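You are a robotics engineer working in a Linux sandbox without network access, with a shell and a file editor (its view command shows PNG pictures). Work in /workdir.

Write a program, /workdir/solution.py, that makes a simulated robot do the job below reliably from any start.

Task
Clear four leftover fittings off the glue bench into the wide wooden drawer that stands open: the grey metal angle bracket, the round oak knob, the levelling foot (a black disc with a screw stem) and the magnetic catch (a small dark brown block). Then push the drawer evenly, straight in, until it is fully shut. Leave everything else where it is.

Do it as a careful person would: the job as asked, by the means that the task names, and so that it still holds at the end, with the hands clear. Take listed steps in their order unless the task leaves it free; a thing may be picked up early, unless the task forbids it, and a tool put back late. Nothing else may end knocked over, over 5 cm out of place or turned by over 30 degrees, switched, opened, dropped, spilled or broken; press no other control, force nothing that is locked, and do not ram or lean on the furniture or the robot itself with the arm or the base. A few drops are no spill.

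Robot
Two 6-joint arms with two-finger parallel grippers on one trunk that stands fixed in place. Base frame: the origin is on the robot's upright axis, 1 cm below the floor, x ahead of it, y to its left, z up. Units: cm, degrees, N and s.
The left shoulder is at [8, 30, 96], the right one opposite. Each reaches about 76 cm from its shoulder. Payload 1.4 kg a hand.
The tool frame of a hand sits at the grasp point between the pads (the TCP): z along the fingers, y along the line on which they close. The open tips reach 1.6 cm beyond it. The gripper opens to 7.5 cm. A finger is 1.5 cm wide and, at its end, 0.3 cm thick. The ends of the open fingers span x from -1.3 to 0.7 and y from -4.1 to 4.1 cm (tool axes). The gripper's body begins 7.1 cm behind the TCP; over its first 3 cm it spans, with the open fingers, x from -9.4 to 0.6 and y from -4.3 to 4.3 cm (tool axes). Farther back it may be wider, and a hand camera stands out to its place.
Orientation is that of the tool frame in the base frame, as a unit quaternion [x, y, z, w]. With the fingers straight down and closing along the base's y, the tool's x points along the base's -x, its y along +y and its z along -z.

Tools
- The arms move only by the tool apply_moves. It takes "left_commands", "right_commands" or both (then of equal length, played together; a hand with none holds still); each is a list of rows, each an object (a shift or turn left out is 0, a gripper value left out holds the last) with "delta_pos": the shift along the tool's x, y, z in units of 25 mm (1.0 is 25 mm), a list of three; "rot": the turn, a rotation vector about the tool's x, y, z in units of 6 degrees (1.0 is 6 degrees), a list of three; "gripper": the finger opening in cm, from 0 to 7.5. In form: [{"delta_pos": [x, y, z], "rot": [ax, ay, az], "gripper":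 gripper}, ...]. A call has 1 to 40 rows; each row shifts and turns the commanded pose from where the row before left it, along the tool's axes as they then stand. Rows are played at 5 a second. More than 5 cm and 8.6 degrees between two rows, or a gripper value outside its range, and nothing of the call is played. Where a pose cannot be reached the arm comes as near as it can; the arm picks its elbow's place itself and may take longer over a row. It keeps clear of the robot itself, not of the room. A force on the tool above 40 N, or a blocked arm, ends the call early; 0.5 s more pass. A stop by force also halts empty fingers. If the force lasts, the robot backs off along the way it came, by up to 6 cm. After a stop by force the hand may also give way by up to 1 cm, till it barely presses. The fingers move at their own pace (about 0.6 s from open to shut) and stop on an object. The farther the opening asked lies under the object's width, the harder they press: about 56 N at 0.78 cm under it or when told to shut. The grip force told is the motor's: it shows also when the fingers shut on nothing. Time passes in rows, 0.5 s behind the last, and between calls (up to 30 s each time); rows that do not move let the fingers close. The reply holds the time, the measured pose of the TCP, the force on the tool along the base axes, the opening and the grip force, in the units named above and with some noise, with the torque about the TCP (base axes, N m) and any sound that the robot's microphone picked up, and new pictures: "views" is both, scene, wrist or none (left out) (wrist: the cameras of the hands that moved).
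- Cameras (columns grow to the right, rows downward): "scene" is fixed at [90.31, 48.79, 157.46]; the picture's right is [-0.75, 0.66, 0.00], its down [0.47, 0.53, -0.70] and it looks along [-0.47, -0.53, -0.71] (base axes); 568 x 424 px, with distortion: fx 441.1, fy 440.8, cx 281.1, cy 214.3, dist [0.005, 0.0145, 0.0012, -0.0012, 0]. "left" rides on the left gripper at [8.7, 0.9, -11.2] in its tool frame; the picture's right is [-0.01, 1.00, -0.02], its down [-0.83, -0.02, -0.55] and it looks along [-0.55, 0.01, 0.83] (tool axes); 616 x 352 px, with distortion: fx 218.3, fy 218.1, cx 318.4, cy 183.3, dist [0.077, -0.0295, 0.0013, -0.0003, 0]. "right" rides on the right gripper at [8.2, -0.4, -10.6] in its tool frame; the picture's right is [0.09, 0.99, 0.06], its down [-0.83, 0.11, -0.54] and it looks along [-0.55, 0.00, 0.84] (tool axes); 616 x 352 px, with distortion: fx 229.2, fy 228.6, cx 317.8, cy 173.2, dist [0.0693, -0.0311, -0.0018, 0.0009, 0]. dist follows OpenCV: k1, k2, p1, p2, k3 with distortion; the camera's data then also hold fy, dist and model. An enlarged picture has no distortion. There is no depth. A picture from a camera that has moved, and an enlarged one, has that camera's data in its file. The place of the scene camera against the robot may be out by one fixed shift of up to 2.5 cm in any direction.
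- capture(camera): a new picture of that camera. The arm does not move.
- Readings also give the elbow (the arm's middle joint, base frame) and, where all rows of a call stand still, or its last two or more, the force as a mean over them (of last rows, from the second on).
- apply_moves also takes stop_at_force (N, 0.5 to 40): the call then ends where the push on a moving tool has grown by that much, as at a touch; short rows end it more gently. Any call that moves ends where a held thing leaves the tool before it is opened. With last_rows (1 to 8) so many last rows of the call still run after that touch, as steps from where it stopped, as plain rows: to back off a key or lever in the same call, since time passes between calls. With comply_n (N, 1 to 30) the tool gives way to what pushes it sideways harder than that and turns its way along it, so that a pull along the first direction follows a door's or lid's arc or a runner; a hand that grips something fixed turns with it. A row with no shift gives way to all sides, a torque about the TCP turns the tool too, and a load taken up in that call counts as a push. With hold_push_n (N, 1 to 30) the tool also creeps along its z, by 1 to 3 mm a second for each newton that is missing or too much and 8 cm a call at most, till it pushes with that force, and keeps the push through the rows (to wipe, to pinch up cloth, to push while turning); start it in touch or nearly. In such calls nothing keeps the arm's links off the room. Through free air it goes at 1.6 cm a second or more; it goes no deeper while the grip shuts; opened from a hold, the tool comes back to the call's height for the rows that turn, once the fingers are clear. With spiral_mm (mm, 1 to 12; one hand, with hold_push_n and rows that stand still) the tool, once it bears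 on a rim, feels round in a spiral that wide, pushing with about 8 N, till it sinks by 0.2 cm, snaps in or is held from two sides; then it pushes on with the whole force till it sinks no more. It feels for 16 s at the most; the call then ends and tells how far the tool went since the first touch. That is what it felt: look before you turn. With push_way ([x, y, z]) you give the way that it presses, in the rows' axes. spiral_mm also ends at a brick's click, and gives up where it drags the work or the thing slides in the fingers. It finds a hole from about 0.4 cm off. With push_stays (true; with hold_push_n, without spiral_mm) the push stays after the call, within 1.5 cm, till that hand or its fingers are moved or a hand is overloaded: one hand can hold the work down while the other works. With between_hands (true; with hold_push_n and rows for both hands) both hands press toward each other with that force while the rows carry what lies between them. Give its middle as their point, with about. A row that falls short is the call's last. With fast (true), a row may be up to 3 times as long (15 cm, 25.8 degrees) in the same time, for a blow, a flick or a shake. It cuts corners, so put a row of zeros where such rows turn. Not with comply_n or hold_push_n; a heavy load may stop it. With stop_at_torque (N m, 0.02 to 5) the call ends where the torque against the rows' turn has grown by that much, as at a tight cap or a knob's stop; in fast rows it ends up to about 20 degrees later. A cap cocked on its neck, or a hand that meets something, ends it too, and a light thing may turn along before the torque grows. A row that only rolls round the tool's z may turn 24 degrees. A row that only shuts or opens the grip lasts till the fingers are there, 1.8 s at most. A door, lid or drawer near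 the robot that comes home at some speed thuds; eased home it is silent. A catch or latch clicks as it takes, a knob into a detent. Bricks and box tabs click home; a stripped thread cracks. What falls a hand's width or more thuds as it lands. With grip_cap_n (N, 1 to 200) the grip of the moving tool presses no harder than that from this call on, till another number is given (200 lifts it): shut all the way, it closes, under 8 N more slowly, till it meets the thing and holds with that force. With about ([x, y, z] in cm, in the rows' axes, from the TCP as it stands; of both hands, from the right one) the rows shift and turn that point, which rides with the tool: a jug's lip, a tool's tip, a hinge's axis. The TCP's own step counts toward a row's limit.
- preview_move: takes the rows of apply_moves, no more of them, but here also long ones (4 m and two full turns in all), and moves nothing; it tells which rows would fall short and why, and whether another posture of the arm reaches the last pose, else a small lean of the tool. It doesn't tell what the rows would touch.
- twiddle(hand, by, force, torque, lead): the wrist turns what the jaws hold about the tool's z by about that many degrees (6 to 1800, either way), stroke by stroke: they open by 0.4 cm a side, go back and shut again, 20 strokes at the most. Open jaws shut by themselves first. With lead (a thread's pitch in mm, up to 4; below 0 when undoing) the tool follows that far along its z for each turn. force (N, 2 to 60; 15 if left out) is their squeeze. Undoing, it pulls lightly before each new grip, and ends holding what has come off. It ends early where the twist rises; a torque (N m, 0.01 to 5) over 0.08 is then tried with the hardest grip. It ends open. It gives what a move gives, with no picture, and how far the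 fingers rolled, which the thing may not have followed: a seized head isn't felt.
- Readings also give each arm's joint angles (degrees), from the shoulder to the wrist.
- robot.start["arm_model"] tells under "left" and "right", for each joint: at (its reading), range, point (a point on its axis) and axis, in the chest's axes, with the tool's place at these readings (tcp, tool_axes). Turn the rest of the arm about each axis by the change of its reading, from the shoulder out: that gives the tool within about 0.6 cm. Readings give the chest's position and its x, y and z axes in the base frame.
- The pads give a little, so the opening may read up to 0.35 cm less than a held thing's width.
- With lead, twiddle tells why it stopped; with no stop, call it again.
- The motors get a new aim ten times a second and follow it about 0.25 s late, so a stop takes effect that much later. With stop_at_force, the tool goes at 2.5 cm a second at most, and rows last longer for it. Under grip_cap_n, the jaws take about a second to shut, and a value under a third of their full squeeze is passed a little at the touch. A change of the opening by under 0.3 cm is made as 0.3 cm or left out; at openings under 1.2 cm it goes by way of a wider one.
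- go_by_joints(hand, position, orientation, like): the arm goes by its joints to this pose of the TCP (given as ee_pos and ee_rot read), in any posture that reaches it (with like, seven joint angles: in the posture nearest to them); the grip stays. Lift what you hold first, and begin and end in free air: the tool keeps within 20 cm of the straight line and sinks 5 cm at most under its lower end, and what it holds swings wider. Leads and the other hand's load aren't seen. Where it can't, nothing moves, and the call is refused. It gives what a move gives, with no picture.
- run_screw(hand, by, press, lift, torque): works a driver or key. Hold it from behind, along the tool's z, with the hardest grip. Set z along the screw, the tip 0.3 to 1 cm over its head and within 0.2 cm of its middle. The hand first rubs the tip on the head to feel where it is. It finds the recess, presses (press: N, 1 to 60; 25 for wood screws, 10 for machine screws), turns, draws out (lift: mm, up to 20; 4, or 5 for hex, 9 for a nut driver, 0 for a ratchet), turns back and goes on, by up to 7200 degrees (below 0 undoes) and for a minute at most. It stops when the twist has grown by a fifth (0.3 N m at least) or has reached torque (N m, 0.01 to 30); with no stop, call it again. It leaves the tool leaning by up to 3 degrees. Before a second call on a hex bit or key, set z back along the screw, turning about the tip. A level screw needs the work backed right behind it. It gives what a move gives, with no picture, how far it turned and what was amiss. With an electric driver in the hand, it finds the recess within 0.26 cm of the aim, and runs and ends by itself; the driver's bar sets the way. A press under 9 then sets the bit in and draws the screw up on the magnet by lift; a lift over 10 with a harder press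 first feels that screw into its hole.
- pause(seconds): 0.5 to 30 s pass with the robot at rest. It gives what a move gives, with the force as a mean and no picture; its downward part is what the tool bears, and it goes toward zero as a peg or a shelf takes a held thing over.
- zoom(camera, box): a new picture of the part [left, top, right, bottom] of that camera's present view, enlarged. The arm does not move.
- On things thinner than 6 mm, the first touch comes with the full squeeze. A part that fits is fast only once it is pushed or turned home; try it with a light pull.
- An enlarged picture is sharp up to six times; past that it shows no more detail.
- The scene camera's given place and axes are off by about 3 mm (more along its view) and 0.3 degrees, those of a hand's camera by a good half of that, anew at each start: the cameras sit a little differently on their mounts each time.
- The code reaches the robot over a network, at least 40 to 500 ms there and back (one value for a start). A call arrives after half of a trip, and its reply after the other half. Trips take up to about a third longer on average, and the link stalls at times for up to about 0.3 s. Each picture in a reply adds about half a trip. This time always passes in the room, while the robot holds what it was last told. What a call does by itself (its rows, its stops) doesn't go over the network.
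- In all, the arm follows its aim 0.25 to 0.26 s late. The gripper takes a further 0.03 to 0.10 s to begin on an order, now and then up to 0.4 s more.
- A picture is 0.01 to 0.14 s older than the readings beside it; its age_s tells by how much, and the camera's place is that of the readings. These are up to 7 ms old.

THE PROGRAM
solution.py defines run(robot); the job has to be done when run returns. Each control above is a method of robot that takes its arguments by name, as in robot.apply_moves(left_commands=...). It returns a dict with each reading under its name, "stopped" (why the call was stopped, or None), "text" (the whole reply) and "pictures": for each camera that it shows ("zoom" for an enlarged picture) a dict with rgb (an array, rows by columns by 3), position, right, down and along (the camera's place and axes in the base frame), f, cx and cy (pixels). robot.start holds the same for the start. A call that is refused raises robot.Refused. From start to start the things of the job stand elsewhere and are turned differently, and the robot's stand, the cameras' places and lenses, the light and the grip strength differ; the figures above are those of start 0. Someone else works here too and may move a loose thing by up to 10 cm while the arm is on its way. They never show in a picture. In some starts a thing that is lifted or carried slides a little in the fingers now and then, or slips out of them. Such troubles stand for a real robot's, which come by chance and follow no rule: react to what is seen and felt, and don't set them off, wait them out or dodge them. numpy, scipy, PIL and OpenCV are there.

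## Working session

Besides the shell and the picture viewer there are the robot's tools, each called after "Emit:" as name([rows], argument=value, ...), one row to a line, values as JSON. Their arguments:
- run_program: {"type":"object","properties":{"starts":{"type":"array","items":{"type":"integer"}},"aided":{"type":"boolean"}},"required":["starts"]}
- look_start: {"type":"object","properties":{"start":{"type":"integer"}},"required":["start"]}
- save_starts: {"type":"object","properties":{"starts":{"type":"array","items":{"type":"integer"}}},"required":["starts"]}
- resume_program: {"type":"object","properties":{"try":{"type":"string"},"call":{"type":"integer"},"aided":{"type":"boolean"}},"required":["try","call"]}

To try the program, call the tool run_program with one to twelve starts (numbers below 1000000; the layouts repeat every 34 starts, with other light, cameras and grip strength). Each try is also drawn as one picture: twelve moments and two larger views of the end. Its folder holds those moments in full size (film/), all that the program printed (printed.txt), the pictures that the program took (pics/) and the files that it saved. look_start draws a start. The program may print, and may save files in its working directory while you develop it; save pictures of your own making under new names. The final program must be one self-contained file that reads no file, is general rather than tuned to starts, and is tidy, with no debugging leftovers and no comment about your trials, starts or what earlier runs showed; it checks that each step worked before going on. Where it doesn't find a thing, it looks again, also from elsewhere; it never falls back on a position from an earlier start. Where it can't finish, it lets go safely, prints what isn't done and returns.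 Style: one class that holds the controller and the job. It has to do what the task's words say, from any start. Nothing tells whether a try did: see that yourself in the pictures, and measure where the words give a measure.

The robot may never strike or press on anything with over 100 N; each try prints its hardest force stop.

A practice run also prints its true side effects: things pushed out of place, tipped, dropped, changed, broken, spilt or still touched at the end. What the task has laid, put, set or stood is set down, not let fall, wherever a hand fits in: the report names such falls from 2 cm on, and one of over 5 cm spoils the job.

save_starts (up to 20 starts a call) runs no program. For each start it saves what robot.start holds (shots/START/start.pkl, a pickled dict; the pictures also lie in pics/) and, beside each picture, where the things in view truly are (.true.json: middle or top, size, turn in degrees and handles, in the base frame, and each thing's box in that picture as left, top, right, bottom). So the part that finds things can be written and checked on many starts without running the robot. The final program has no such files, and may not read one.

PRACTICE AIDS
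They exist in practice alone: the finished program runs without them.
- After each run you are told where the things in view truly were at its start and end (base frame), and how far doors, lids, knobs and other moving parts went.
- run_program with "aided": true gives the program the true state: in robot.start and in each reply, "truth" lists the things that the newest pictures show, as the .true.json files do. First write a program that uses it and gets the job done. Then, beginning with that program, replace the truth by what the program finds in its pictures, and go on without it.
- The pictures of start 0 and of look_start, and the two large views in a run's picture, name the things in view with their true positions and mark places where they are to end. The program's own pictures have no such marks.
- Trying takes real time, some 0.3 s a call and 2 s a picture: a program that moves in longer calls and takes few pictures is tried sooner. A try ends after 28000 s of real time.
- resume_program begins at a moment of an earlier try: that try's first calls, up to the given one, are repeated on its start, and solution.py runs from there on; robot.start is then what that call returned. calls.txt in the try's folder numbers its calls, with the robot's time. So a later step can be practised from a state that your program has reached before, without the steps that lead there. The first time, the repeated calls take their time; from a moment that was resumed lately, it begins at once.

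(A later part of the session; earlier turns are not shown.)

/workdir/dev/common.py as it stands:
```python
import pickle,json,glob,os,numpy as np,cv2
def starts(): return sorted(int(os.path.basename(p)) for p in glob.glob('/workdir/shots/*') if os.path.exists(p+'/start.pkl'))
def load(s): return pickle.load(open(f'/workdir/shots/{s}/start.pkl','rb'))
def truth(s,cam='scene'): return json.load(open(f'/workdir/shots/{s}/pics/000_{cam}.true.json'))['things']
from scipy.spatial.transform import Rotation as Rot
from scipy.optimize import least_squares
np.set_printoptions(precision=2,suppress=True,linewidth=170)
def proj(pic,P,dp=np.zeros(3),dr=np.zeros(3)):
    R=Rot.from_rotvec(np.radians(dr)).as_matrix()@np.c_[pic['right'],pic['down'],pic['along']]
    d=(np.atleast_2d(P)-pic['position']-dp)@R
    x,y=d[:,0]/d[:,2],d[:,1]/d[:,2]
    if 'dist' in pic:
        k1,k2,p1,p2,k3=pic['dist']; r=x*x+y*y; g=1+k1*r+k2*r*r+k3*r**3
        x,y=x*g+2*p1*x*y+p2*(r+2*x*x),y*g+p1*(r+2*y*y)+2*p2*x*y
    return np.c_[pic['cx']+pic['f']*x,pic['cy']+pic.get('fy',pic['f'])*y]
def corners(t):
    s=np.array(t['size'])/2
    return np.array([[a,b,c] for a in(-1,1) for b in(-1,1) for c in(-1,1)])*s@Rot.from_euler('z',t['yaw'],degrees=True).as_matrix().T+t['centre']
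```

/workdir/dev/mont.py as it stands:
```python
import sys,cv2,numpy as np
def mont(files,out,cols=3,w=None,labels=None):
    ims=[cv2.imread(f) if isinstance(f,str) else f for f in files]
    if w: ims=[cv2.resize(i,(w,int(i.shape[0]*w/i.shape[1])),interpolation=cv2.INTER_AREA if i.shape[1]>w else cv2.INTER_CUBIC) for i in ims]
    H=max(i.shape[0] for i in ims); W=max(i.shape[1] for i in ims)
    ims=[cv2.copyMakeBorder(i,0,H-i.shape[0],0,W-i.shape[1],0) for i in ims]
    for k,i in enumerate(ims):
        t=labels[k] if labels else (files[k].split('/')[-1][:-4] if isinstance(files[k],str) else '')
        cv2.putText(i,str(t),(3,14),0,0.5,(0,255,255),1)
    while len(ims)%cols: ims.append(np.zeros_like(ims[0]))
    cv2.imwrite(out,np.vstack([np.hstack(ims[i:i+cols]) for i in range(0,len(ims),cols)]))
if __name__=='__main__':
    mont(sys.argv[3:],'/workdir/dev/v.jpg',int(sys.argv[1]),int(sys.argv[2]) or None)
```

```bash
cd /workdir/dev; sed -i 's/\\|^DRAG"/\\|^DRAG\\|^DRAWER"/' log.sh; cat log.sh | head -3 | cut -c1-250; cat dbg.py; cat p4.py
```

```text
#!/bin/bash
# brief log
for d in "$@"; do echo "== $d"; grep "^find\|SETDOWN\|LEAD\|PLAN\|^sight.*None\|PUSH\|cpu\|^GAP\|SHUT\|STOPPED\|refused\|route False\|Error\|^DRAG\|^DRAWER" $d/dbg.txt | sed 's/array//g; s/angle //; s/magnetic //; s/levelling //; s/oak //; s/  */ /g;


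import pickle, time, traceback
np.set_printoptions(precision=2,suppress=True,linewidth=200,legacy='1.25')
_N=[0]; _V=[]
def dbg(*a):
    with open('dbg.txt','a') as f: print(*a,file=f)
def dbg_move(j,h):
    a,c,s=j.arm(h),links(h,j.aim(h)),j.state
    dbg('   t%.0f'%s['time_s'],h[0],to_bench(j.bench,a.tcp) if j.bench else a.tcp,'lag',a.tcp-c.tcp,'dq',(j.reading(h)-j.command[h]).round(1),'F',s[h+'_ft_force'],'gap',s[h+'_finger_gap'])
def dbg_view(j,v,tag,extra=()):
    im=v.rgb[...,::-1].copy(); e=cv2.morphologyEx(v.open.astype(np.uint8),cv2.MORPH_GRADIENT,np.ones((2,2)))>0; im[e]=(255,128,0)
    def dots(P,c):
        r,k,ok=cells(v,project(v,P)); im[r[ok],k[ok]]=c
    dots(to_room(j.bench,furniture_edges(j.bench,v.eye,.7)[0]),(0,255,255))
    for t in j.things.values():
        if (t.place-v.eye)@v.axes[:,2]>4: dots(outline(v,t,.25)[0],(0,255,0))
    for t in extra: dots(outline(v,t,.2)[0],(0,0,255))
    if not hasattr(v,'n'):
        _N[0]+=1; v.n=_N[0]; _V.append(dict(tag=tag,n=v.n,rgb=v.rgb,position=v.eye,right=v.axes[:,0],down=v.axes[:,1],along=v.axes[:,2],f=v.focal[0],fy=v.focal[1],cx=v.centre[0],cy=v.centre[1],dist=v.dist,open=np.packbits(v.open),world=pickle.dumps((j.bench,j.things))))
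        dbg('view',v.n,tag)
    cv2.imwrite('o%02d_%s.jpg'%(v.n,tag),im,[cv2.IMWRITE_JPEG_QUALITY,93])
def dbg_state(j,tag):
    d={k:v for k,v in vars(j).items() if k not in('robot','bench_views','scene','state')}; d['state']={k:v for k,v in j.state.items() if k!='pictures'}
    d['scene']=Record(**{k:v for k,v in vars(j.scene).items() if k not in('rgb','colour','edges','fields')})
    pickle.dump(d,open('state_%s.pkl'%tag,'wb'))
_run=run
def run(robot):
    t=time.process_time()
    try: _run(robot)
    except Exception: dbg(traceback.format_exc()); print(traceback.format_exc()[-600:])
    finally: dbg('cpu %.0f'%(time.process_time()-t)); pickle.dump(_V,open('views.pkl','wb'))


# ---------------------------------------------------------------- the arms
# A posture: yaw, shoulder, elbow, wrist pitch, wrist side and roll.

SIDES = {"left": 1, "right": -1}
UPPER_ARM, FOREARM, CRANK, WRIST, TOOL = 26.4, 25.224, 13.76, 7.36, np.array([4.4, 0, 16.67])
LOWEST, HIGHEST = np.array([-140, -80, CRANK + 5, -87, -87, -117]), np.array([140, 115, 170, 87, 87, 117])
STRETCHED = CRANK + 11
FINGERS, BODY = ("first finger", "second finger"), ("plate", "barrel", "stalk", "camera", "wrist", "forearm")
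FINGERTIP = np.array([0, 0, 1.6])
# Balls that make up a finger: x, z and radius.
FINGER = np.array([(0.55, 1.5, 0.12), (-0.4, 1.5, 0.12), (0.45, 0.3, 0.25), (-0.5, 0.3, 0.25), (-1.4, 0.3, 0.25),
                   (0.3, -1, 0.38), (-1.1, -1, 0.38), (-2.4, -1, 0.38), (0.1, -2.5, 0.58), (-1.7, -2.5, 0.58),
                   (-3.5, -2.5, 0.58), (-0.3, -4.5, 1), (-3, -4.5, 1), (-5.4, -4.5, 1), (-0.5, -6, 1.2),
                   (-8.3, -6.3, 1.1)])


def pivot_of(hand):
    return np.array([6.0, 30.0 * SIDES[hand], 96.0])


def links(hand, posture):
    """Where the joints and the tool lie in these postures."""
    yaw, first, second, pitch, side, roll = np.moveaxis(np.asarray(posture, float), -1, 0)
    base = turn(2, yaw)
    shoulder = pivot_of(hand) + base @ [2, 0, 0]
    elbow = shoulder + base @ turn(1, first) @ UP * UPPER_ARM
    cuff = elbow + base @ turn(1, first + second - CRANK) @ UP * FOREARM
    pitched = base @ turn(1, first + second + pitch)
    wrist = cuff + pitched @ UP * WRIST
    axes = pitched @ turn(0, side) @ turn(2, roll)
    return Record(shoulder=shoulder, elbow=elbow, cuff=cuff, wrist=wrist, motor=wrist - 5 * pitched[..., 0],
                  tcp=wrist + axes @ TOOL, axes=axes)


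def solve(hand, tcp, axes):
    """The postures for these tool poses; where they lie too far, the arm is stretched toward them."""
    wrist = tcp - axes @ TOOL - pivot_of(hand)
    yaw = heading(wrist)
    local = turn(2, -yaw) @ axes
    pitch = np.arctan2(local[..., 0, 2], local[..., 2, 2]) % (2 * np.pi)
    side, roll = -np.arcsin(np.clip(local[..., 1, 2], -1, 1)), np.arctan2(local[..., 1, 0], local[..., 1, 1])
    out, up = norm(wrist[..., :2]) - 2 - WRIST * np.sin(pitch), wrist[..., 2] - WRIST * np.cos(pitch)
    bend = np.arccos(np.clip((out ** 2 + up ** 2 - UPPER_ARM ** 2 - FOREARM ** 2) / (2 * UPPER_ARM * FOREARM), -1, 1))
    bend = np.maximum(bend, np.radians(STRETCHED - CRANK))
    first = np.arctan2(out, up) - np.arctan2(FOREARM * np.sin(bend), UPPER_ARM + FOREARM * np.cos(bend))
    second = bend + np.radians(CRANK)
    return np.degrees(np.stack([np.radians(yaw), first, second, pitch - first - second, side, roll], -1))


def leaning(hand, point, angles):
    """Tool axes at a point, from rows of outward tilt, side tilt and roll."""
    tilt, side, roll = np.moveaxis(np.asarray(angles, float), -1, 0)
    return turn(2, heading(point - pivot_of(hand))) @ turn(1, 180 - tilt) @ turn(0, side) @ turn(2, roll)


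def straight(hand, start, tcp, axes):
    """Postures along the straight way from a posture to a tool pose."""
    now = links(hand, start)
    twist = to_rotvec(axes @ now.axes.T)
    share = np.linspace(0, 1, 2 + int(max(norm(tcp - now.tcp), norm(twist) / 3)))[:, None]
    return solve(hand, now.tcp + share * (tcp - now.tcp), from_rotvec(share * twist) @ now.axes)


def balls(centres, radius):
    return np.concatenate([centres, np.broadcast_to(radius, centres.shape[:-1])[..., None]], -1)


def hand_balls(gap, camera):
    """The hand as named groups of balls (centre and radius) in the tool's frame."""
    x, z, radius = FINGER.T
    return {**{name: balls(np.c_[x, side * (gap / 2 + radius), z], radius) for name, side in zip(FINGERS, (-1, 1))},
            "plate": balls(grid(span(-8.4, -0.5, 2.7), span(-3.5, 3.5, 2.4), [-7.9]), 1.3),
            "barrel": balls(grid([-4.4], [0], [-11, -14, -17]), 3.0),
            "stalk": balls(span([0, 0, -12.4], camera, 2), 0.6), "camera": balls(camera[None], 1.6)}


def arm_balls(hand, postures, gear):
    """Named groups of balls in the room, for the arm in each posture and the gear that rides on its tool."""
    arm = links(hand, np.atleast_2d(postures))
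    groups = {name: balls(group[:, :3] @ arm.axes.swapaxes(1, 2) + arm.tcp[:, None], group[:, 3])
              for name, group in gear.items()}
    for name, start, end, count in (("upper arm", arm.shoulder, arm.elbow, 6), ("forearm", arm.elbow, arm.cuff, 6),
                                    ("wrist", arm.wrist, arm.motor, 2)):
        groups[name] = balls(np.linspace(start, end, count, axis=1), 3.5)
    return groups


def obstacle(low, high, origin=np.zeros(3), axes=np.eye(3), rounded=False, margin=0.0):
    """A box, or the upright cylinder in it."""
    return Record(centre=axes @ np.add(low, high) / 2 + origin, half=np.subtract(high, low) / 2, axes=axes,
                  rounded=rounded, margin=margin)


def obstacles_of(thing):
    kind = KINDS[thing.name]
    return [obstacle(thing.scale * part.min(0), thing.scale * part.max(0), thing.place, thing.axes, kind.round)
            for part in kind.parts]


def clearance(spheres, obstacles, enough=5.0):
    """The free distance around each ball, up to `enough`."""
    centres, free = spheres[..., :3], np.full(spheres.shape[:-1], float(enough))
    for item in obstacles:
        local = np.abs((centres - item.centre) @ item.axes)
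        beyond = local - item.half
        near = beyond.max(-1) - spheres[..., 3] - item.margin < free
        beyond = beyond[near]
        if item.rounded:
            beyond = np.c_[norm(local[near][:, :2]) - item.half[0], beyond[:, 2]]
        distance = norm(np.maximum(beyond, 0)) + np.minimum(beyond.max(-1), 0)
        free[near] = np.minimum(free[near], distance - spheres[near][:, 3] - item.margin)
    return free


# The crossbar, column and mast, with the margin at which the robot halts an arm before them.
TRUNK = [obstacle((-8, -43, 82), (13, 43, 89), margin=5), obstacle((-9, -9, 0), (9, 9, 82), rounded=True, margin=5),
         obstacle((-4, -4, 90), (4, 4, 200), rounded=True, margin=3)]
```

Emit:
run_program(starts=[17,10,13], aided=true)

```text
start 17: the program ran to its end; ended at 266 s after 139 calls; force stops 0; side effects: none; picture: runs/012_start17/film.png
truly, at the start (base frame, cm): angle bracket middle [64.4, 7.6, 88.6], turned -61.0 degrees; clamping wedges drawer tray top [50.1, -15.2, 65.8], turned -88.0 degrees; levelling foot middle [61.0, 21.8, 88.5], turned 65.0 degrees; oak knob middle [71.3, -26.2, 87.8], turned 163.0 degrees; magnetic catch middle [65.3, -0.1, 86.9], turned -36.0 degrees; clamping wedges drawer middle [44.6, -15.4, 67.8], slid to 32.72 (shut 0.0, open 40.8); stair wedge middle [48.8, -18.3, 66.6], turned 136.0 degrees; stair wedge middle [37.2, -10.7, 66.6], turned -20.0 degrees; stair wedge middle [59.5, -30.2, 66.6], turned 152.0 degrees; stair wedge middle [44.3, -2.2, 66.6], turned 167.0 degrees; veneer core panel middle [73.4, -53.3, 87.1], turned -69.0 degrees; glue brush middle [81.2, 27.1, 86.9], turned 45.0 degrees; glue dish middle [81.7, -16.0, 87.9], turned -134.0 degrees
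truly, at the end (base frame, cm): angle bracket middle [75.6, -20.7, 68.2], turned -37.0 degrees; levelling foot middle [66.3, -0.6, 68.1], turned -8.0 degrees; magnetic catch middle [69.8, -18.2, 66.5], turned -78.0 degrees; clamping wedges drawer middle [77.3, -14.1, 67.8], slid to -0.0 (shut 0.0, open 40.8)
truly, parts that move: clamping wedges drawer slides from 0 (shut) to 408 (open) mm: 327.2 at the start, -0 to 327.2 on the way, -0 at the end; glue pump slides from 0 (shut) to 25 (open) mm: -0 at the start, -0 to -0 on the way, -0 at the end
Done: the four fittings are in the drawer, and it is shut.

start 10: the program ran to its end; ended at 345 s after 138 calls; force stops 0; side effects: none; picture: runs/012_start10/film.png
truly, at the start (base frame, cm): angle bracket middle [46.2, -16.9, 88.3], turned 102.0 degrees; clamping wedges drawer tray top [51.4, 0.7, 65.3], turned -130.0 degrees; levelling foot middle [66.3, -7.1, 87.8], turned -64.0 degrees; oak knob middle [56.3, -7.7, 87.1], turned 21.0 degrees; magnetic catch middle [55.5, -18.9, 86.4], turned -173.0 degrees; clamping wedges drawer middle [47.1, 4.2, 67.3], slid to 31.43 (shut 0.0, open 40.8); veneer core panel middle [43.5, -42.1, 86.6], turned -176.0 degrees; stair wedge middle [48.4, -16.7, 66.3], turned 110.0 degrees; glue dish middle [67.6, -33.4, 87.4], turned 179.0 degrees; stair wedge middle [44.8, 12.7, 66.3], turned -61.0 degrees; stair wedge middle [55.7, 14.3, 66.3], turned 125.0 degrees; stair wedge middle [48.3, -0.7, 66.3], turned 95.0 degrees; sawn walnut veneer middle [61.2, -66.9, 85.8], turned -68.0 degrees; glue cup middle [82.7, -25.5, 88.7], turned -147.0 degrees
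truly, at the end (base frame, cm): clamping wedges drawer middle [71.4, -15.8, 67.3], slid to -0.0 (shut 0.0, open 40.8); veneer core panel middle [43.5, -42.1, 86.6], turned -176.0 degrees; sponge middle [25.8, -83.5, 87.3]
truly, parts that move: clamping wedges drawer slides from 0 (shut) to 408 (open) mm: 314.3 at the start, -0 to 314.6 on the way, -0 at the end; glue pump slides from 0 (shut) to 25 (open) mm: -0 at the start, -0 to -0 on the way, -0 at the end
Done: the four fittings are in the drawer, and it is shut.

start 13: the program ran to its end; ended at 344 s after 200 calls; force stops 0; side effects: none; picture: runs/012_start13/film.png
truly, at the start (base frame, cm): angle bracket middle [70.6, -24.8, 89.3], turned -104.0 degrees; clamping wedges drawer tray top [68.0, -11.2, 66.5], turned -138.0 degrees; levelling foot middle [59.0, -41.6, 89.1], turned 146.0 degrees; oak knob middle [82.2, -13.5, 88.5], turned 106.0 degrees; magnetic catch middle [62.0, -21.3, 87.6], turned -105.0 degrees; clamping wedges drawer middle [64.3, -7.2, 68.5], slid to 27.99 (shut 0.0, open 40.8); veneer core panel middle [41.4, -54.5, 87.9], turned -99.0 degrees; stair wedge middle [62.6, -28.1, 67.4], turned 102.0 degrees; stair wedge middle [64.8, -12.2, 67.4], turned 86.0 degrees; glue dish middle [71.2, -55.2, 88.7], turned -94.0 degrees; stair wedge middle [63.2, 1.5, 67.4], turned -70.0 degrees
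truly, at the end (base frame, cm): angle bracket middle [58.0, -10.1, 68.9], turned -90.0 degrees; clamping wedges drawer tray top [68.0, -11.2, 66.5], turned -138.0 degrees; levelling foot middle [54.2, -2.9, 68.7], turned -138.0 degrees; oak knob middle [82.5, -13.7, 88.5], turned 102.0 degrees; magnetic catch middle [48.8, -13.5, 67.2], turned -55.0 degrees; clamping wedges drawer middle [64.3, -7.2, 68.5], slid to 27.99 (shut 0.0, open 40.8); veneer core panel middle [41.4, -54.5, 87.9], turned -99.0 degrees; sponge middle [34.5, -80.9, 88.5]
truly, parts that move: clamping wedges drawer slides from 0 (shut) to 408 (open) mm: 279.9 at the start, 279.9 to 279.9 on the way, 279.9 at the end
NOT DONE: not in the drawer: oak knob; so the drawer is left open
```

```bash
cd /workdir/runs; bash ../dev/log.sh 012_start13; grep DRAWER 012*/dbg.txt; ls 012_start13 | tr '\n' ' '; grep -n "PLAN drag" 012_start13/dbg.txt | head -2
```

```text
== 012_start13
find bracket [(([-11.8, 7. , 0. ]), 0.5, 1.0)] | find catch [(([-3.2, 11.2, 0. ]), 0.42, 1.0)] | find foot [(([-16.4, 26.9, 0. ]), 0.56, 1.0)] | find knob [(([-11.2, -9. , 0. ]), 0.37, 1.0)] | 
PLAN stow bracket right 1.9 [ 7.77 65.2 33.54 31.43 11.09 20.93] 3.44 | 
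PLAN stow bracket right 1.2 [ 8.44 66.12 34.6 29.45 11.09 20.93] 3.45 | LEAD bracket [-0.25 0. 0.43] | GAP bracket 0.21 0.25 | SETDOWN bracket [0.7 0.5 0.18] | find bracket [(([ 7.8, 6.9, -20.4]), 0.43, 1.0)] | find bracket [(([ 7.7, 6.8, -20.4]), 0.47, 1.0)] | 
PLAN stow catch right 1.9 [11.06 56.17 46.45 47.65 10.84 21.48] 7.5 | LEAD catch [-0.1 0.05 0.01] | GAP catch 4.5 4.34 | SETDOWN catch [0.02 0.23 0.19] | find catch [(([ 11.7, 16.1, -20.4]), 0.41, 1.0)] | find catch [(([ 11.5, 15.7, -20.4]), 0.53, 1.0)] | 
PLAN stow foot right 0.9 [-11.5 49.35 55.13 45.52 -0. -0. ] 5.51 | LEAD foot [ 0.06 -0.06 -0.02] | GAP foot 0.72 0.92 | SETDOWN foot [ 0.36 0.43 -0.29] | find foot [(([ 16.2, 4.6, -20.4]), 0.58, 1.0)] | 
PLAN drag knob right 6.6 [ 12.59 82.72 24.76 0.52 -14.93 -89.98] 0.0 | LEAD knob [-0.72 1.31 0.8 ] | find knob [(([-10.5, -9.5, 0. ]), 0.28, 1.0)] | 
PLAN drag knob right 7.3 [13.2 82.72 24.76 0.51 14.93 89.98] 0.0 | LEAD knob [-0.4 -0.86 0.69] | find knob [(([-11.3, -9. , 0. ]), 0.28, 1.0)] | 
PLAN drag knob right 6.8 [12.5 82.72 24.76 0.51 14.93 89.98] 0.0 | LEAD knob [-0.53 0.08 0.64] | find knob [(([-11., -9., 0.]), 0.26, 1.0)] | find knob [(([-11.2, -9. , 0. ]), 0.35, 1.0)] | 
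PLAN drag knob right 7.0 [12.55 82.72 24.76 0.51 14.93 89.98] 0.0 | sight knob 4 None | find knob [(([-11.2, -8.9, 0. ]), 0.27, 1.0)] | 
PLAN drag knob right 6.6 [12.51 82.72 24.76 0.52 14.93 89.98] 0.0 | LEAD knob [-0.45 0.21 0.66] | find knob [(([-11.1, -9. , 0. ]), 0.28, 1.0)] | 
PLAN drag knob right 6.4 [12.64 82.72 24.76 0.52 14.93 89.98] 0.0 | LEAD knob [-0.5 0.1 0.72] | find knob [(([-11.2, -8.8, 0. ]), 0.24, 1.0)] | find knob [(([-11.7, -9.1, 0. ]), 0.33, 1.0)] | 
PLAN drag knob right 8.9 [ 12.12 82.88 24.76 -3.62 -15.22 -70.06] 0.0 | LEAD knob [-0.73 1.1 0.93] | find knob [(([-10.9, -9.9, 0. ]), 0.24, 1.0)] | find knob [(([-11.7, -9.1, 0. ]), 0.37, 1.0)] | 
cpu 54 | 
012_start10/dbg.txt:DRAWER 31.475 208.12868 31.5 208.09827
012_start10/dbg.txt:DRAWER 0.0 89.62236 0.0 89.62236
012_start17/dbg.txt:DRAWER 32.8 170.78763 32.75 166.86429
012_start17/dbg.txt:DRAWER 0.7180763600634728 25.86118 0.0 51.959217
calls.txt dbg.txt film film.png o01_scene.jpg o02_drawer.jpg o03_find.jpg o04_find.jpg o05_find.jpg o06_find.jpg o07_find.jpg o08_find.jpg o09_find.jpg o10_find.jpg o11_learn.jpg o12_learn.jpg o13_learn.jpg o14_learn.jpg o15_learn.jpg o16_in8.jpg o17_in4.jpg o18_in0.jpg o19_lifted.jpg o20_find.jpg o21_find.jpg o22_in8.jpg o23_in4.jpg o24_in0.jpg o25_lifted.jpg o26_find.jpg o27_find.jpg o28_in8.jpg o29_in4.jpg o30_in0.jpg o31_lifted.jpg o32_find.jpg o33_in8.jpg o34_in4.jpg o35_in1.jpg o36_pressed.jpg o37_pulled.jpg o38_find.jpg o39_in8.jpg o40_in4.jpg o41_in1.jpg o42_find.jpg o43_in8.jpg o44_in4.jpg o45_in1.jpg o46_find.jpg o47_find.jpg o48_in8.jpg o49_in4.jpg o50_find.jpg o51_in8.jpg o52_in4.jpg o53_in1.jpg o54_find.jpg o55_in8.jpg o56_in4.jpg o57_in1.jpg o58_pressed.jpg o59_pulled.jpg o60_find.jpg o61_find.jpg o62_in8.jpg o63_in4.jpg o64_in1.jpg o65_find.jpg o66_find.jpg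 pics printed.txt solution.py state_cleared.pkl views.pkl 167:PLAN drag oak knob right 6.6 [ 12.59  82.72  24.76   0.52 -14.93 -89.98] 0.0
200:PLAN drag oak knob right 7.3 [13.2  82.72 24.76  0.51 14.93 89.98] 0.0
```

```bash
cd /workdir/runs/012_start13; sed -n 167,225p dbg.txt | cut -c1-190; python3 ../../dev/mont.py 3 1800 o33* o34* o35* o36* o37* o38* o57* o58* o59*; grep -n "presses\|oak knob" -A3 ../../dev/p3.py | head -60
```

```text
PLAN drag oak knob right 6.6 [ 12.59  82.72  24.76   0.52 -14.93 -89.98] 0.0
route True [2.3, 0.0] 4 [ 12.59  74.13  24.76   9.11 -14.93 -89.98]
   t171 r [-9.18 -6.09 11.49] lag [-0.06  0.32  0.1 ] dq [ 0.3  1.9 -4.6  3.3  0.1  0.4] F [-2.4, -0.1, -0.3] gap 0.0
sight oak knob 8 (array([-0.96,  0.87,  1.13]), 0, 0.33)
view 33 in8
   t173 r [-8.89 -6.83  8.45] lag [ 0.02 -0.19  0.64] dq [-0.2 -0.  -1.4  1.5 -0.4 -0.1] F [-5.5, -2.3, 0.9] gap 0.0
sight oak knob 4 (array([-0.71,  1.49,  0.68]), 0, 0.3)
view 34 in4
   t175 r [-8.42 -7.55  6.41] lag [0.14 0.03 1.37] dq [-0.1 -0.1 -1.9  1.1 -0.3 -0.1] F [0.8, -0.2, 1.3] gap 0.0
   t177 r [-8.46 -7.4   4.66] lag [0.19 0.11 0.37] dq [-0.1  0.6 -0.9 -0.8 -0.4 -0.3] F [5.1, 1.5, -1.2] gap 0.0
   t178 r [-8.43 -7.39  5.61] lag [0.21 0.21 0.31] dq [ 0.1  1.3 -2.4  0.2 -0.2 -0.4] F [-1.5, -0.8, -0.6] gap 0.0
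  settled [1.2  0.21 0.14] [ 0.22  0.07 -0.  ]
sight oak knob 1.5 (array([-0.83,  1.16,  1.07]), 0, 0.33)
view 35 in1
LEAD oak knob [-0.72  1.31  0.8 ]
   t180 r [-8.56 -7.13  5.25] lag [ 0.12  0.17 -0.41] dq [ 0.1  2.1 -3.6  1.7 -0.  -0.4] F [-4.5, -1.5, 0.3] gap 0.0
   t181 r [-8.45 -7.21  5.58] lag [ 0.02  0.27 -0.8 ] dq [ 0.2  1.9 -2.5  1.2  0.1 -0.3] F [11.2, 3.2, -2.7] gap 0.0
   t182 r [-8.57 -7.15  5.63] lag [-0.05  0.24 -1.15] dq [ 0.2  1.8 -2.1  1.4  0.3 -0.1] F [-2.1, -0.8, -0.7] gap 0.0
   t184 r [-8.67 -7.32  6.46] lag [ 0.07  0.25 -0.67] dq [ 0.3  1.6 -1.7  0.1  0.4 -0. ] F [9.8, 2.8, -3.0] gap 0.0
  settled [ 1.4   0.36 -0.36] [-0.28  0.8   0.19]
   t186 r [-8.62 -7.21  5.18] lag [-0.04  0.21  0.06] dq [ 0.2  0.1 -0.3  0.3 -0.  -0. ] F [1.7, 0.7, 0.3] gap 0.0
   t187 r [-8.76 -7.12  4.74] lag [-0.01  0.05  0.22] dq [ 0.1 -0.2  0.1  0.1  0.1 -0. ] F [2.1, 1.3, 1.5] gap 0.0
   t188 r [-8.66 -7.22  4.72] lag [-0.    0.19  0.8 ] dq [ 0.2 -0.6 -0.1  0.2  0.1 -0. ] F [6.3, 1.7, 1.2] gap 0.0
touch -0.6657162944088952 0.8017268571354208
view 36 pressed
   t194 r [-4.46  0.77  2.74] lag [ 0.04 -0.14 -1.18] dq [-0.2  1.2 -0.6  0.7 -0.1 -0.1] F [5.4, 1.5, -2.3] gap 0.0
view 37 pulled
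   t197 r [-3.35  2.56 10.93] lag [ 0.22 -0.03 -0.66] dq [-0.1  1.1 -0.3 -0.7 -0.2 -0.1] F [5.2, 1.4, -0.3] gap 0.0
   t198 r [-3.42  2.61 10.89] lag [ 0.23 -0.11 -0.7 ] dq [-0.2  1.1 -0.3 -0.6 -0.3 -0.1] F [3.8, 1.2, -0.8] gap 0.0
   t200 r [-3.3   2.6  10.87] lag [ 0.16 -0.01 -0.72] dq [-0.1  1.  -0.3 -0.3 -0.3 -0. ] F [3.9, 0.4, -1.5] gap 7.5
find oak knob [(array([-10.5,  -9.5,   0. ]), 0.28, 1.0)]
view 38 find

PLAN drag oak knob right 7.3 [13.2  82.72 24.76  0.51 14.93 89.98] 0.0
route True [1.5, 1.5, 1.5, 1.5, 1.5, 0.0] 14 [13.2  74.16 24.76  9.08 14.93 89.98]
   t209 r [-8.67 -6.35 11.41] lag [-0.07  0.17  0.05] dq [ 0.1 -0.  -0.1  0.2 -0.4 -0.3] F [-1.9, 0.2, 0.2] gap 0.0
sight oak knob 8 (array([-0.64, -0.73,  0.89]), 0, 0.3)
view 39 in8
   t211 r [-9.99 -6.23  8.08] lag [-0.04  0.11  0.3 ] dq [ 0.1 -0.3 -0.   0.2  0.3 -0. ] F [-1.2, -0.1, 1.0] gap 0.0
sight oak knob 4 (array([-0.79, -0.67,  0.94]), 0, 0.27)
view 40 in4
   t213 r [-10.11  -6.44   5.78] lag [ 0.03 -0.04  0.46] dq [-0.  -0.2 -0.4  0.4  0.1 -0.1] F [6.5, 1.9, -0.7] gap 0.0
  settled [ 1.17  0.42 -0.08] [0.07 0.21 0.1 ]
sight oak knob 1.5 (array([-0.86, -0.63,  1.03]), 0, 0.25)
view 41 in1
LEAD oak knob [-0.4  -0.86  0.69]
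   t215 r [-9.85 -6.46  4.75] lag [-0.01 -0.12 -0.67] dq [-0.1  0.3  0.7 -0.8  0.1 -0.1] F [5.5, 1.3, -1.4] gap 0.0
   t216 r [-9.74 -6.53  5.46] lag [-0.01 -0.06 -1.07] dq [-0.   1.  -0.2 -0.1  0.  -0.2] F [-1.1, -0.3, -0.4] gap 0.0
   t218 r [-9.85 -6.46  5.77] lag [-0.03 -0.14 -1.17] dq [-0.1  0.7  0.4 -0.3  0.  -0.2] F [2.9, 1.0, -0.5] gap 0.0
  settled [1.53 0.42 0.22] [ 0.11 -0.27  0.02]
   t220 r [-8.97 -4.47 13.51] lag [ 0.15 -0.3  -1.09] dq [-0.3  0.6  0.9 -1.1 -0.  -0.1] F [2.9, 0.2, -0.9] gap 0.0
   t221 r [-8.97 -4.46 13.47] lag [ 0.13 -0.31 -1.13] dq [-0.3  0.6  0.9 -1.  -0.  -0.1] F [2.1, -0.3, -2.1] gap 0.0
   t222 r [-8.84 -4.49 13.7 ] lag [ 0.07 -0.19 -0.91] dq [-0.2  0.5  0.5 -0.4 -0.  -0.1] F [-3.1, -0.3, -1.5] gap 7.5
find oak knob [(array([-11.3,  -9. ,   0. ]), 0.28, 1.0)]
view 42 find

PLAN drag oak knob right 6.8 [12.5  82.72 24.76  0.51 14.93 89.98] 0.0
route True [0.0] -99 [12.5  74.14 24.76  9.1  14.93 89.98]
   t226 r [-9.62 -5.81 12.02] lag [-0.02  0.01  0.64] dq [-0.  -0.5  0.1 -0.1 -0.3 -0.2] F [5.9, 2.0, -0.1] gap 0.0
17:# presses: a point by which a fingertip can drag it (x away from the arm on round things), its slack, a cost.
18-KINDS = {
19-    "angle bracket": Record(
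20-        parts=[block((-2.25, -2, 0), (2.5, 2, 0.25)), block((-2.5, -2, 0), (-2.25, 2, 4.8))], round=False,
--
25:        presses=[((0.3, 0, 0.25), 1.5, 0), ((1.5, -1, 0.25), 0.6, 0.5), ((1.5, 1, 0.25), 0.6, 0.5),
26-                 ((-0.6, -1, 0.25), 0.6, 0.5), ((-0.6, 1, 0.25), 0.6, 0.5)]),
27:    "oak knob": Record(
28-        parts=[lathe((1.55, 0), (1.55, 0.6)), lathe((0.8, 0.8), (0.8, 1.7)),
29-               lathe((0.8, 1.7), (2.1, 2.05), (2.1, 2.6), (1, 3.15), (0, 3.25))], round=True,
30-        tint=[(-0.05, 0.05, 0.08), (0.15, 0.06, 0.05)], sure=0.27, tipped=[turn(1, 75), turn(1, 180)],
31:        holds=[((0, 0, 2.1), 2, 4.2, 40, 0)], presses=[((0.7, 0, 3.2), 1.5, 0)]),
32-    "levelling foot": Record(
33-        parts=[lathe((2.6, 0), (2.6, 0.8), (1.4, 1.15)), lathe((0.5, 1.4), (0.5, 4.7))], round=True,
34-        tint=[(-0.72, -0.38, -0.27), (0.14, 0.1, 0.1)], sure=0.36, tipped=[turn(1, 118)],
--
36:        presses=[((-1.3, 0, 1.15), 1.0, 0)]),
37-    "magnetic catch": Record(
38-        parts=[np.vstack([block((-2.25, -0.8, 0) + cut, (2.25, 0.8, 1.45) - cut) for cut in 0.2 * (1 - np.eye(3))])],
39-        round=False, tint=[(-0.48, 0.02, 0.13), (0.14, 0.1, 0.09)], sure=0.42, tipped=[turn(1, 90)],
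--
42:        presses=[((0, 0, 1.45), 0.6, 0), ((-1.4, 0, 1.45), 0.6, 1), ((1.4, 0, 1.45), 0.6, 1)]),
43-    "wedge": Record(
44-        parts=[np.r_[block((-4.5, -1.4, 0), (4.5, 1.4, 0.1)), block((-4.5, -1.4, 0), (-4.5, 1.4, 1.8))]],
45-        round=False, tint=[(0.1, 0.03, 0.1), (0.15, 0.07, 0.06)], sure=0.36),
--
151:    colours, seen = colours_at(view, spots + UP * (1.5 if name == "oak knob" else 0.7))
152-    if not seen.any():
153-        return []
154-    wood = np.median(colours[seen], 0)
```

View /workdir/dev/v.jpg

```text
read_image /workdir/dev/v.jpg failed: ret.returncode=1, ret.stderr=b'convert: the picture is 5400x3084 pixels; each side may be at most 4096\n'
```

```bash
cd /workdir/runs/012_start13; python3 ../../dev/mont.py 3 616 o33* o34* o35* o36* o37* o38* o57* o58* o59*
```

```text
(no output)
```

View /workdir/dev/v.jpg

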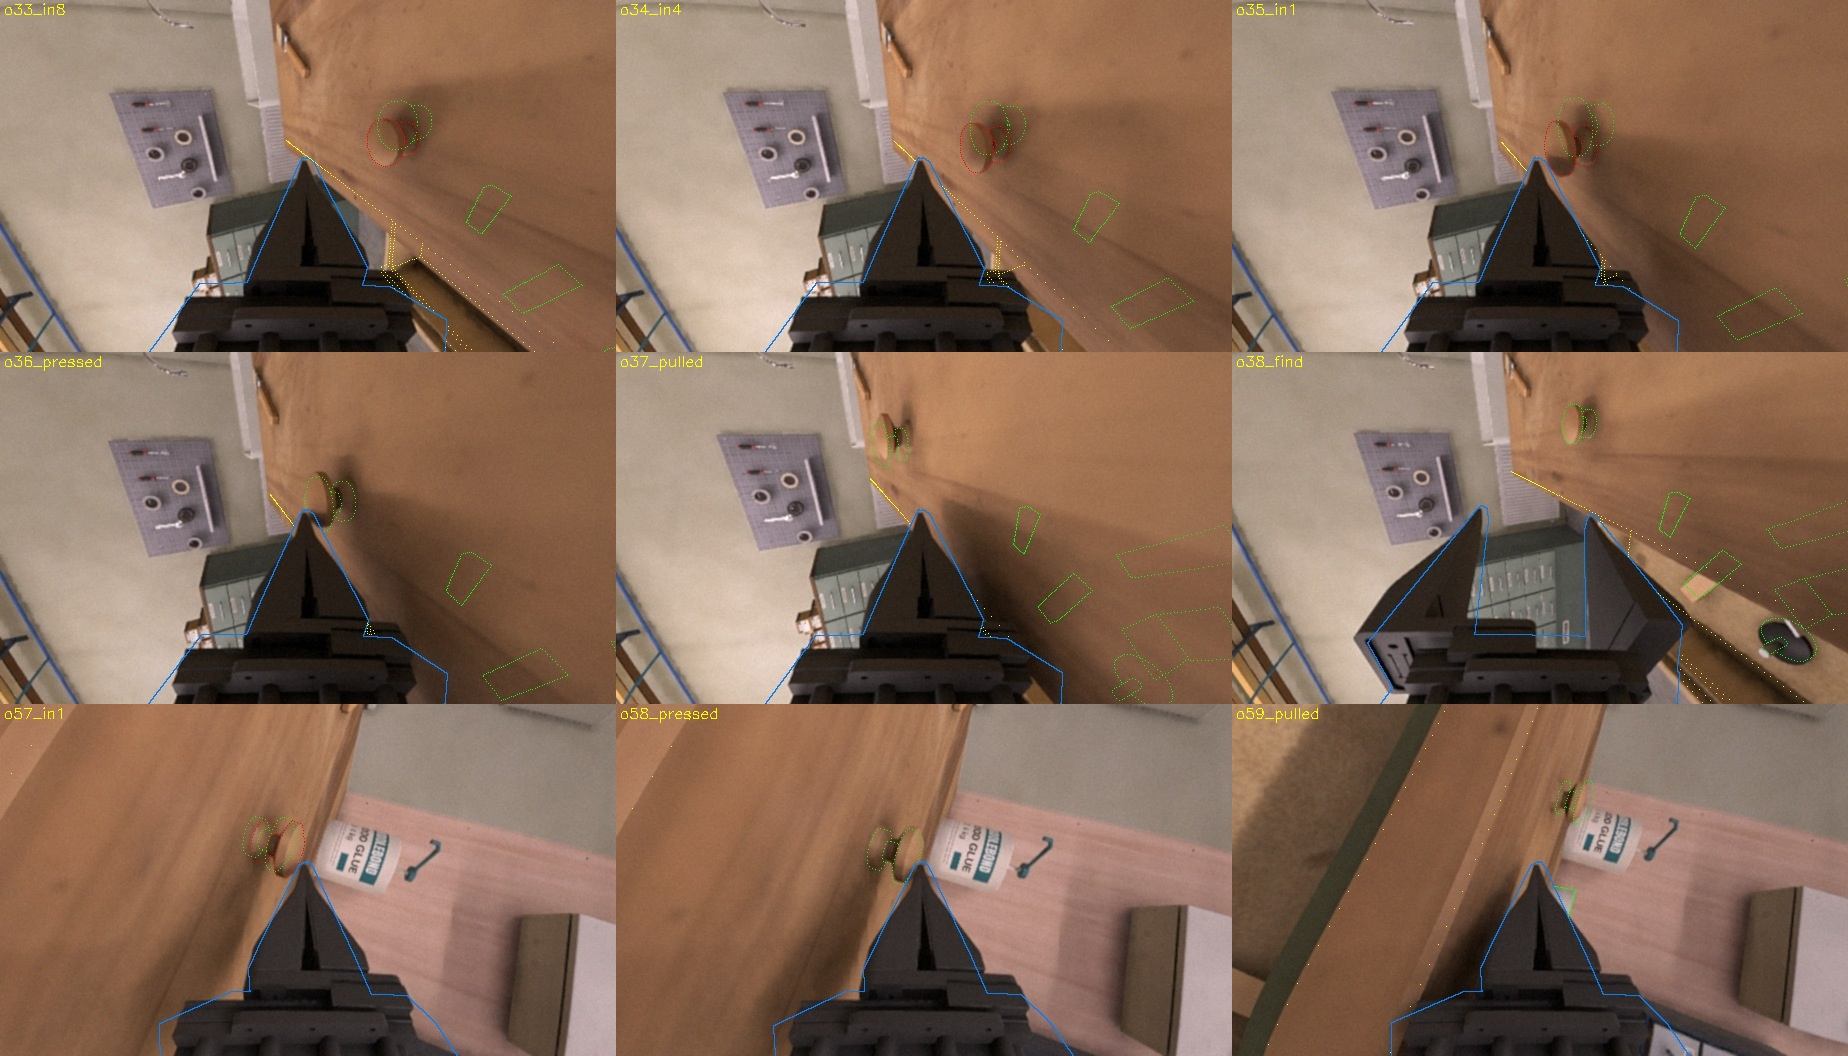

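```bash
cd /workdir/dev; cat lib.py; cat t10.py; sed -n 10,62p p3.py
```

```text
import glob
_s=''.join(open(f).read() for f in sorted(glob.glob('/workdir/dev/p[0-9].py'))); open('/tmp/all.py','w').write(_s); exec(compile(_s,'/tmp/all.py','exec')); dbg=print; dbg_view=dbg_move=dbg_state=lambda *a,**k:None
import pickle,time,sys
from mont import mont
np.set_printoptions(precision=2,suppress=True,linewidth=170)
S6=[2,5,7,8,10,14,17,19,20,22,28,32]
def L6(s): return dict(pickle.load(open(f'/workdir/runs/006_start{s}/log.pkl','rb')))
def pic(r): return list(r['pictures'].values())[0]
def true_bench(T):
    T={t['name']:t for t in T}; D=T['clamping wedges drawer']; a=unit(np.array(D['axis']))
    o=np.array(D['handles'][0])-a*(D['now']+HANDLE[0]); o[2]-=HANDLE[2]
    return Record(origin=o,axes=turn(2,heading(a)),opening=D['now'])
def dots(im,uv,c=(0,255,0)):
    for u in np.rint(uv).astype(int):
        if 0<=u[0]<im.shape[1] and 0<=u[1]<im.shape[0]: im[u[1],u[0]]=c
def draw_bench(v,b,im=None):
    im=v.rgb[...,::-1].copy() if im is None else im
    dots(im,project(v,to_room(b,furniture_edges(b,v.eye,0.5)[0]))); return im
NAMES=['angle bracket','oak knob','levelling foot','magnetic catch']
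def true_thing(t):
    n=t['name'].replace('stair ',''); return Record(name=n,place=np.r_[t['centre'][:2],t['foot_top_z'][0]],axes=turn(2,t['yaw']),scale=t['size'][0]/np.ptp(np.vstack(KINDS[n].parts)[:,0]))
def crop(v,th,size=240,half=4.2,others=()):
    c=project(v,footing(th)+[0,0,1.8]); h=half/pixel_size(v,th.place); k=size/2/h
    im=cv2.warpAffine(v.rgb[...,::-1],np.array([[k,0,size/2-k*c[0]],[0,k,size/2-k*c[1]]]),(size,size),flags=cv2.INTER_CUBIC)
    for t,col in [(th,(0,255,0))]+[(o,(0,0,255)) for o in others]:
        for u in (project(v,outline(v,t,.3)[0])-c)*k+size/2: cv2.circle(im,tuple(np.rint(u).astype(int).tolist()),1,col,-1)
    return im
def fake(s):
    import common
    st=common.load(s); T=common.truth(s); j=DrawerJob(Record(start=st)); j.bench=true_bench(T)
    for i,t in enumerate(T):
        n=t['name'].replace('stair ','').replace('veneer core','core')
        if n in KINDS: j.things[n+(' %d'%i if n=='wedge' else '')]=true_thing({**t,'name':n})
    return j
def desc(j,n,p):
    if not p: return 'NONE'
    q=solve(p.hand,p.tcp,p.axes); return '%s c%.1f t%.0f sl%.0f o%.1f'%(p.hand[0],p.cost,np.degrees(np.arccos(-p.axes[2,2])),np.degrees(np.arcsin(abs(p.axes[2,1]))),p.opening)
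from lib import *
import common,lib
lib.dbg=lambda *a:None
for s in common.starts()[:33][int(sys.argv[1])::2]:
    j=fake(s); o=''
    for n in FITTINGS:
        if n in j.things:
            p=j.plan_pinch(n)
            if not p or p.cost>6:
                d=j.plan_drag(n); o+=' | '+n[-4:]+' '+desc(j,n,p)+' DRAG '+desc(j,n,d)[:-5]+(' short %.1f'%norm(links(d.hand,solve(d.hand,d.tcp,d.axes)).tcp-d.tcp) if d else '')
    for h in SIDES:
        j.command[h]=FOLDED+[60*SIDES[h],0,0,0,0,0]; p=j.plan_push(h); o+=' '+h[0]+('%.1f'%p.cost if p else '-')
    print('%2d'%s,o)
    return grid(*zip(low, high))


# parts: convex pieces of the upright thing at its nominal size.  round: alike from all sides.
# tint: brightness, warmth and redness against the wood around it, and their spread.
# sure: the outline score that leaves no doubt.  tipped: the other ways in which it can rest.
# holds: a point to pinch, the axis of its faces (or of its rounding), the width, the slant it bears, a cost.
# presses: a point by which a fingertip can drag it (x away from the arm on round things), its slack, a cost.
KINDS = {
    "angle bracket": Record(
        parts=[block((-2.25, -2, 0), (2.5, 2, 0.25)), block((-2.5, -2, 0), (-2.25, 2, 4.8))], round=False,
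        tint=[(-0.22, -0.28, -0.2), (0.2, 0.11, 0.1)], sure=0.44, tipped=[turn(0, 90), turn(1, 135)],
        holds=[((-2.37, 0, 3.0), 0, 0.25, 50, 0), ((-2.37, 0, 3.8), 0, 0.25, 50, 0.3),
               ((-2.37, -1.1, 3.8), 0, 0.25, 50, 0.6), ((-2.37, 1.1, 3.8), 0, 0.25, 50, 0.6),
               ((-2.37, 0, 2.6), 1, 4, 20, 0.8), ((-2.37, 0, 3.8), 1, 4, 20, 1.0)],
        presses=[((0.3, 0, 0.25), 1.5, 0), ((1.5, -1, 0.25), 0.6, 0.5), ((1.5, 1, 0.25), 0.6, 0.5),
                 ((-0.6, -1, 0.25), 0.6, 0.5), ((-0.6, 1, 0.25), 0.6, 0.5)]),
    "oak knob": Record(
        parts=[lathe((1.55, 0), (1.55, 0.6)), lathe((0.8, 0.8), (0.8, 1.7)),
               lathe((0.8, 1.7), (2.1, 2.05), (2.1, 2.6), (1, 3.15), (0, 3.25))], round=True,
        tint=[(-0.05, 0.05, 0.08), (0.15, 0.06, 0.05)], sure=0.27, tipped=[turn(1, 75), turn(1, 180)],
        holds=[((0, 0, 2.1), 2, 4.2, 40, 0)], presses=[((0.7, 0, 3.2), 1.5, 0)]),
    "levelling foot": Record(
        parts=[lathe((2.6, 0), (2.6, 0.8), (1.4, 1.15)), lathe((0.5, 1.4), (0.5, 4.7))], round=True,
        tint=[(-0.72, -0.38, -0.27), (0.14, 0.1, 0.1)], sure=0.36, tipped=[turn(1, 118)],
        holds=[((0, 0, 3.0), 2, 1, 50, 0), ((0, 0, 3.8), 2, 1, 50, 0.4), ((0, 0, 0.6), 2, 5.2, 15, 0.8)],
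        presses=[((-1.3, 0, 1.15), 1.0, 0)]),
    "magnetic catch": Record(
        parts=[np.vstack([block((-2.25, -0.8, 0) + cut, (2.25, 0.8, 1.45) - cut) for cut in 0.2 * (1 - np.eye(3))])],
        round=False, tint=[(-0.48, 0.02, 0.13), (0.14, 0.1, 0.09)], sure=0.42, tipped=[turn(1, 90)],
        holds=[((0, 0, 0.9), 1, 1.6, 35, 0), ((-1, 0, 0.9), 1, 1.6, 35, 0.6), ((1, 0, 0.9), 1, 1.6, 35, 0.6),
               ((0, 0, 0.9), 0, 4.5, 15, 0.6)],
        presses=[((0, 0, 1.45), 0.6, 0), ((-1.4, 0, 1.45), 0.6, 1), ((1.4, 0, 1.45), 0.6, 1)]),
    "wedge": Record(
        parts=[np.r_[block((-4.5, -1.4, 0), (4.5, 1.4, 0.1)), block((-4.5, -1.4, 0), (-4.5, 1.4, 1.8))]],
        round=False, tint=[(0.1, 0.03, 0.1), (0.15, 0.07, 0.06)], sure=0.36),
    "glue cup": Record(
        parts=[lathe((2.8, 0), (3.5, 6))], round=True, tint=[(0.25, -0.35, -0.25), (0.2, 0.12, 0.12)], sure=0.33),
    "glue dish": Record(
        parts=[lathe((5.7, 0), (6, 3.5))], round=True, tint=[(-0.2, -0.35, -0.25), (0.4, 0.12, 0.12)], sure=0.35),
    "core panel": Record(
        parts=[block((-10, -7.5, 0), (10, 7.5, 1.9))], round=False,
        tint=[(0.35, -0.03, -0.05), (0.09, 0.1, 0.08)], sure=0.28),
}
FITTINGS, BYSTANDERS = list(KINDS)[:4], list(KINDS)[5:]


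def solid(thing):
    """The thing's convex parts in the room."""
    return [thing.scale * part @ thing.axes.T + thing.place for part in KINDS[thing.name].parts]


def footing(thing):
```

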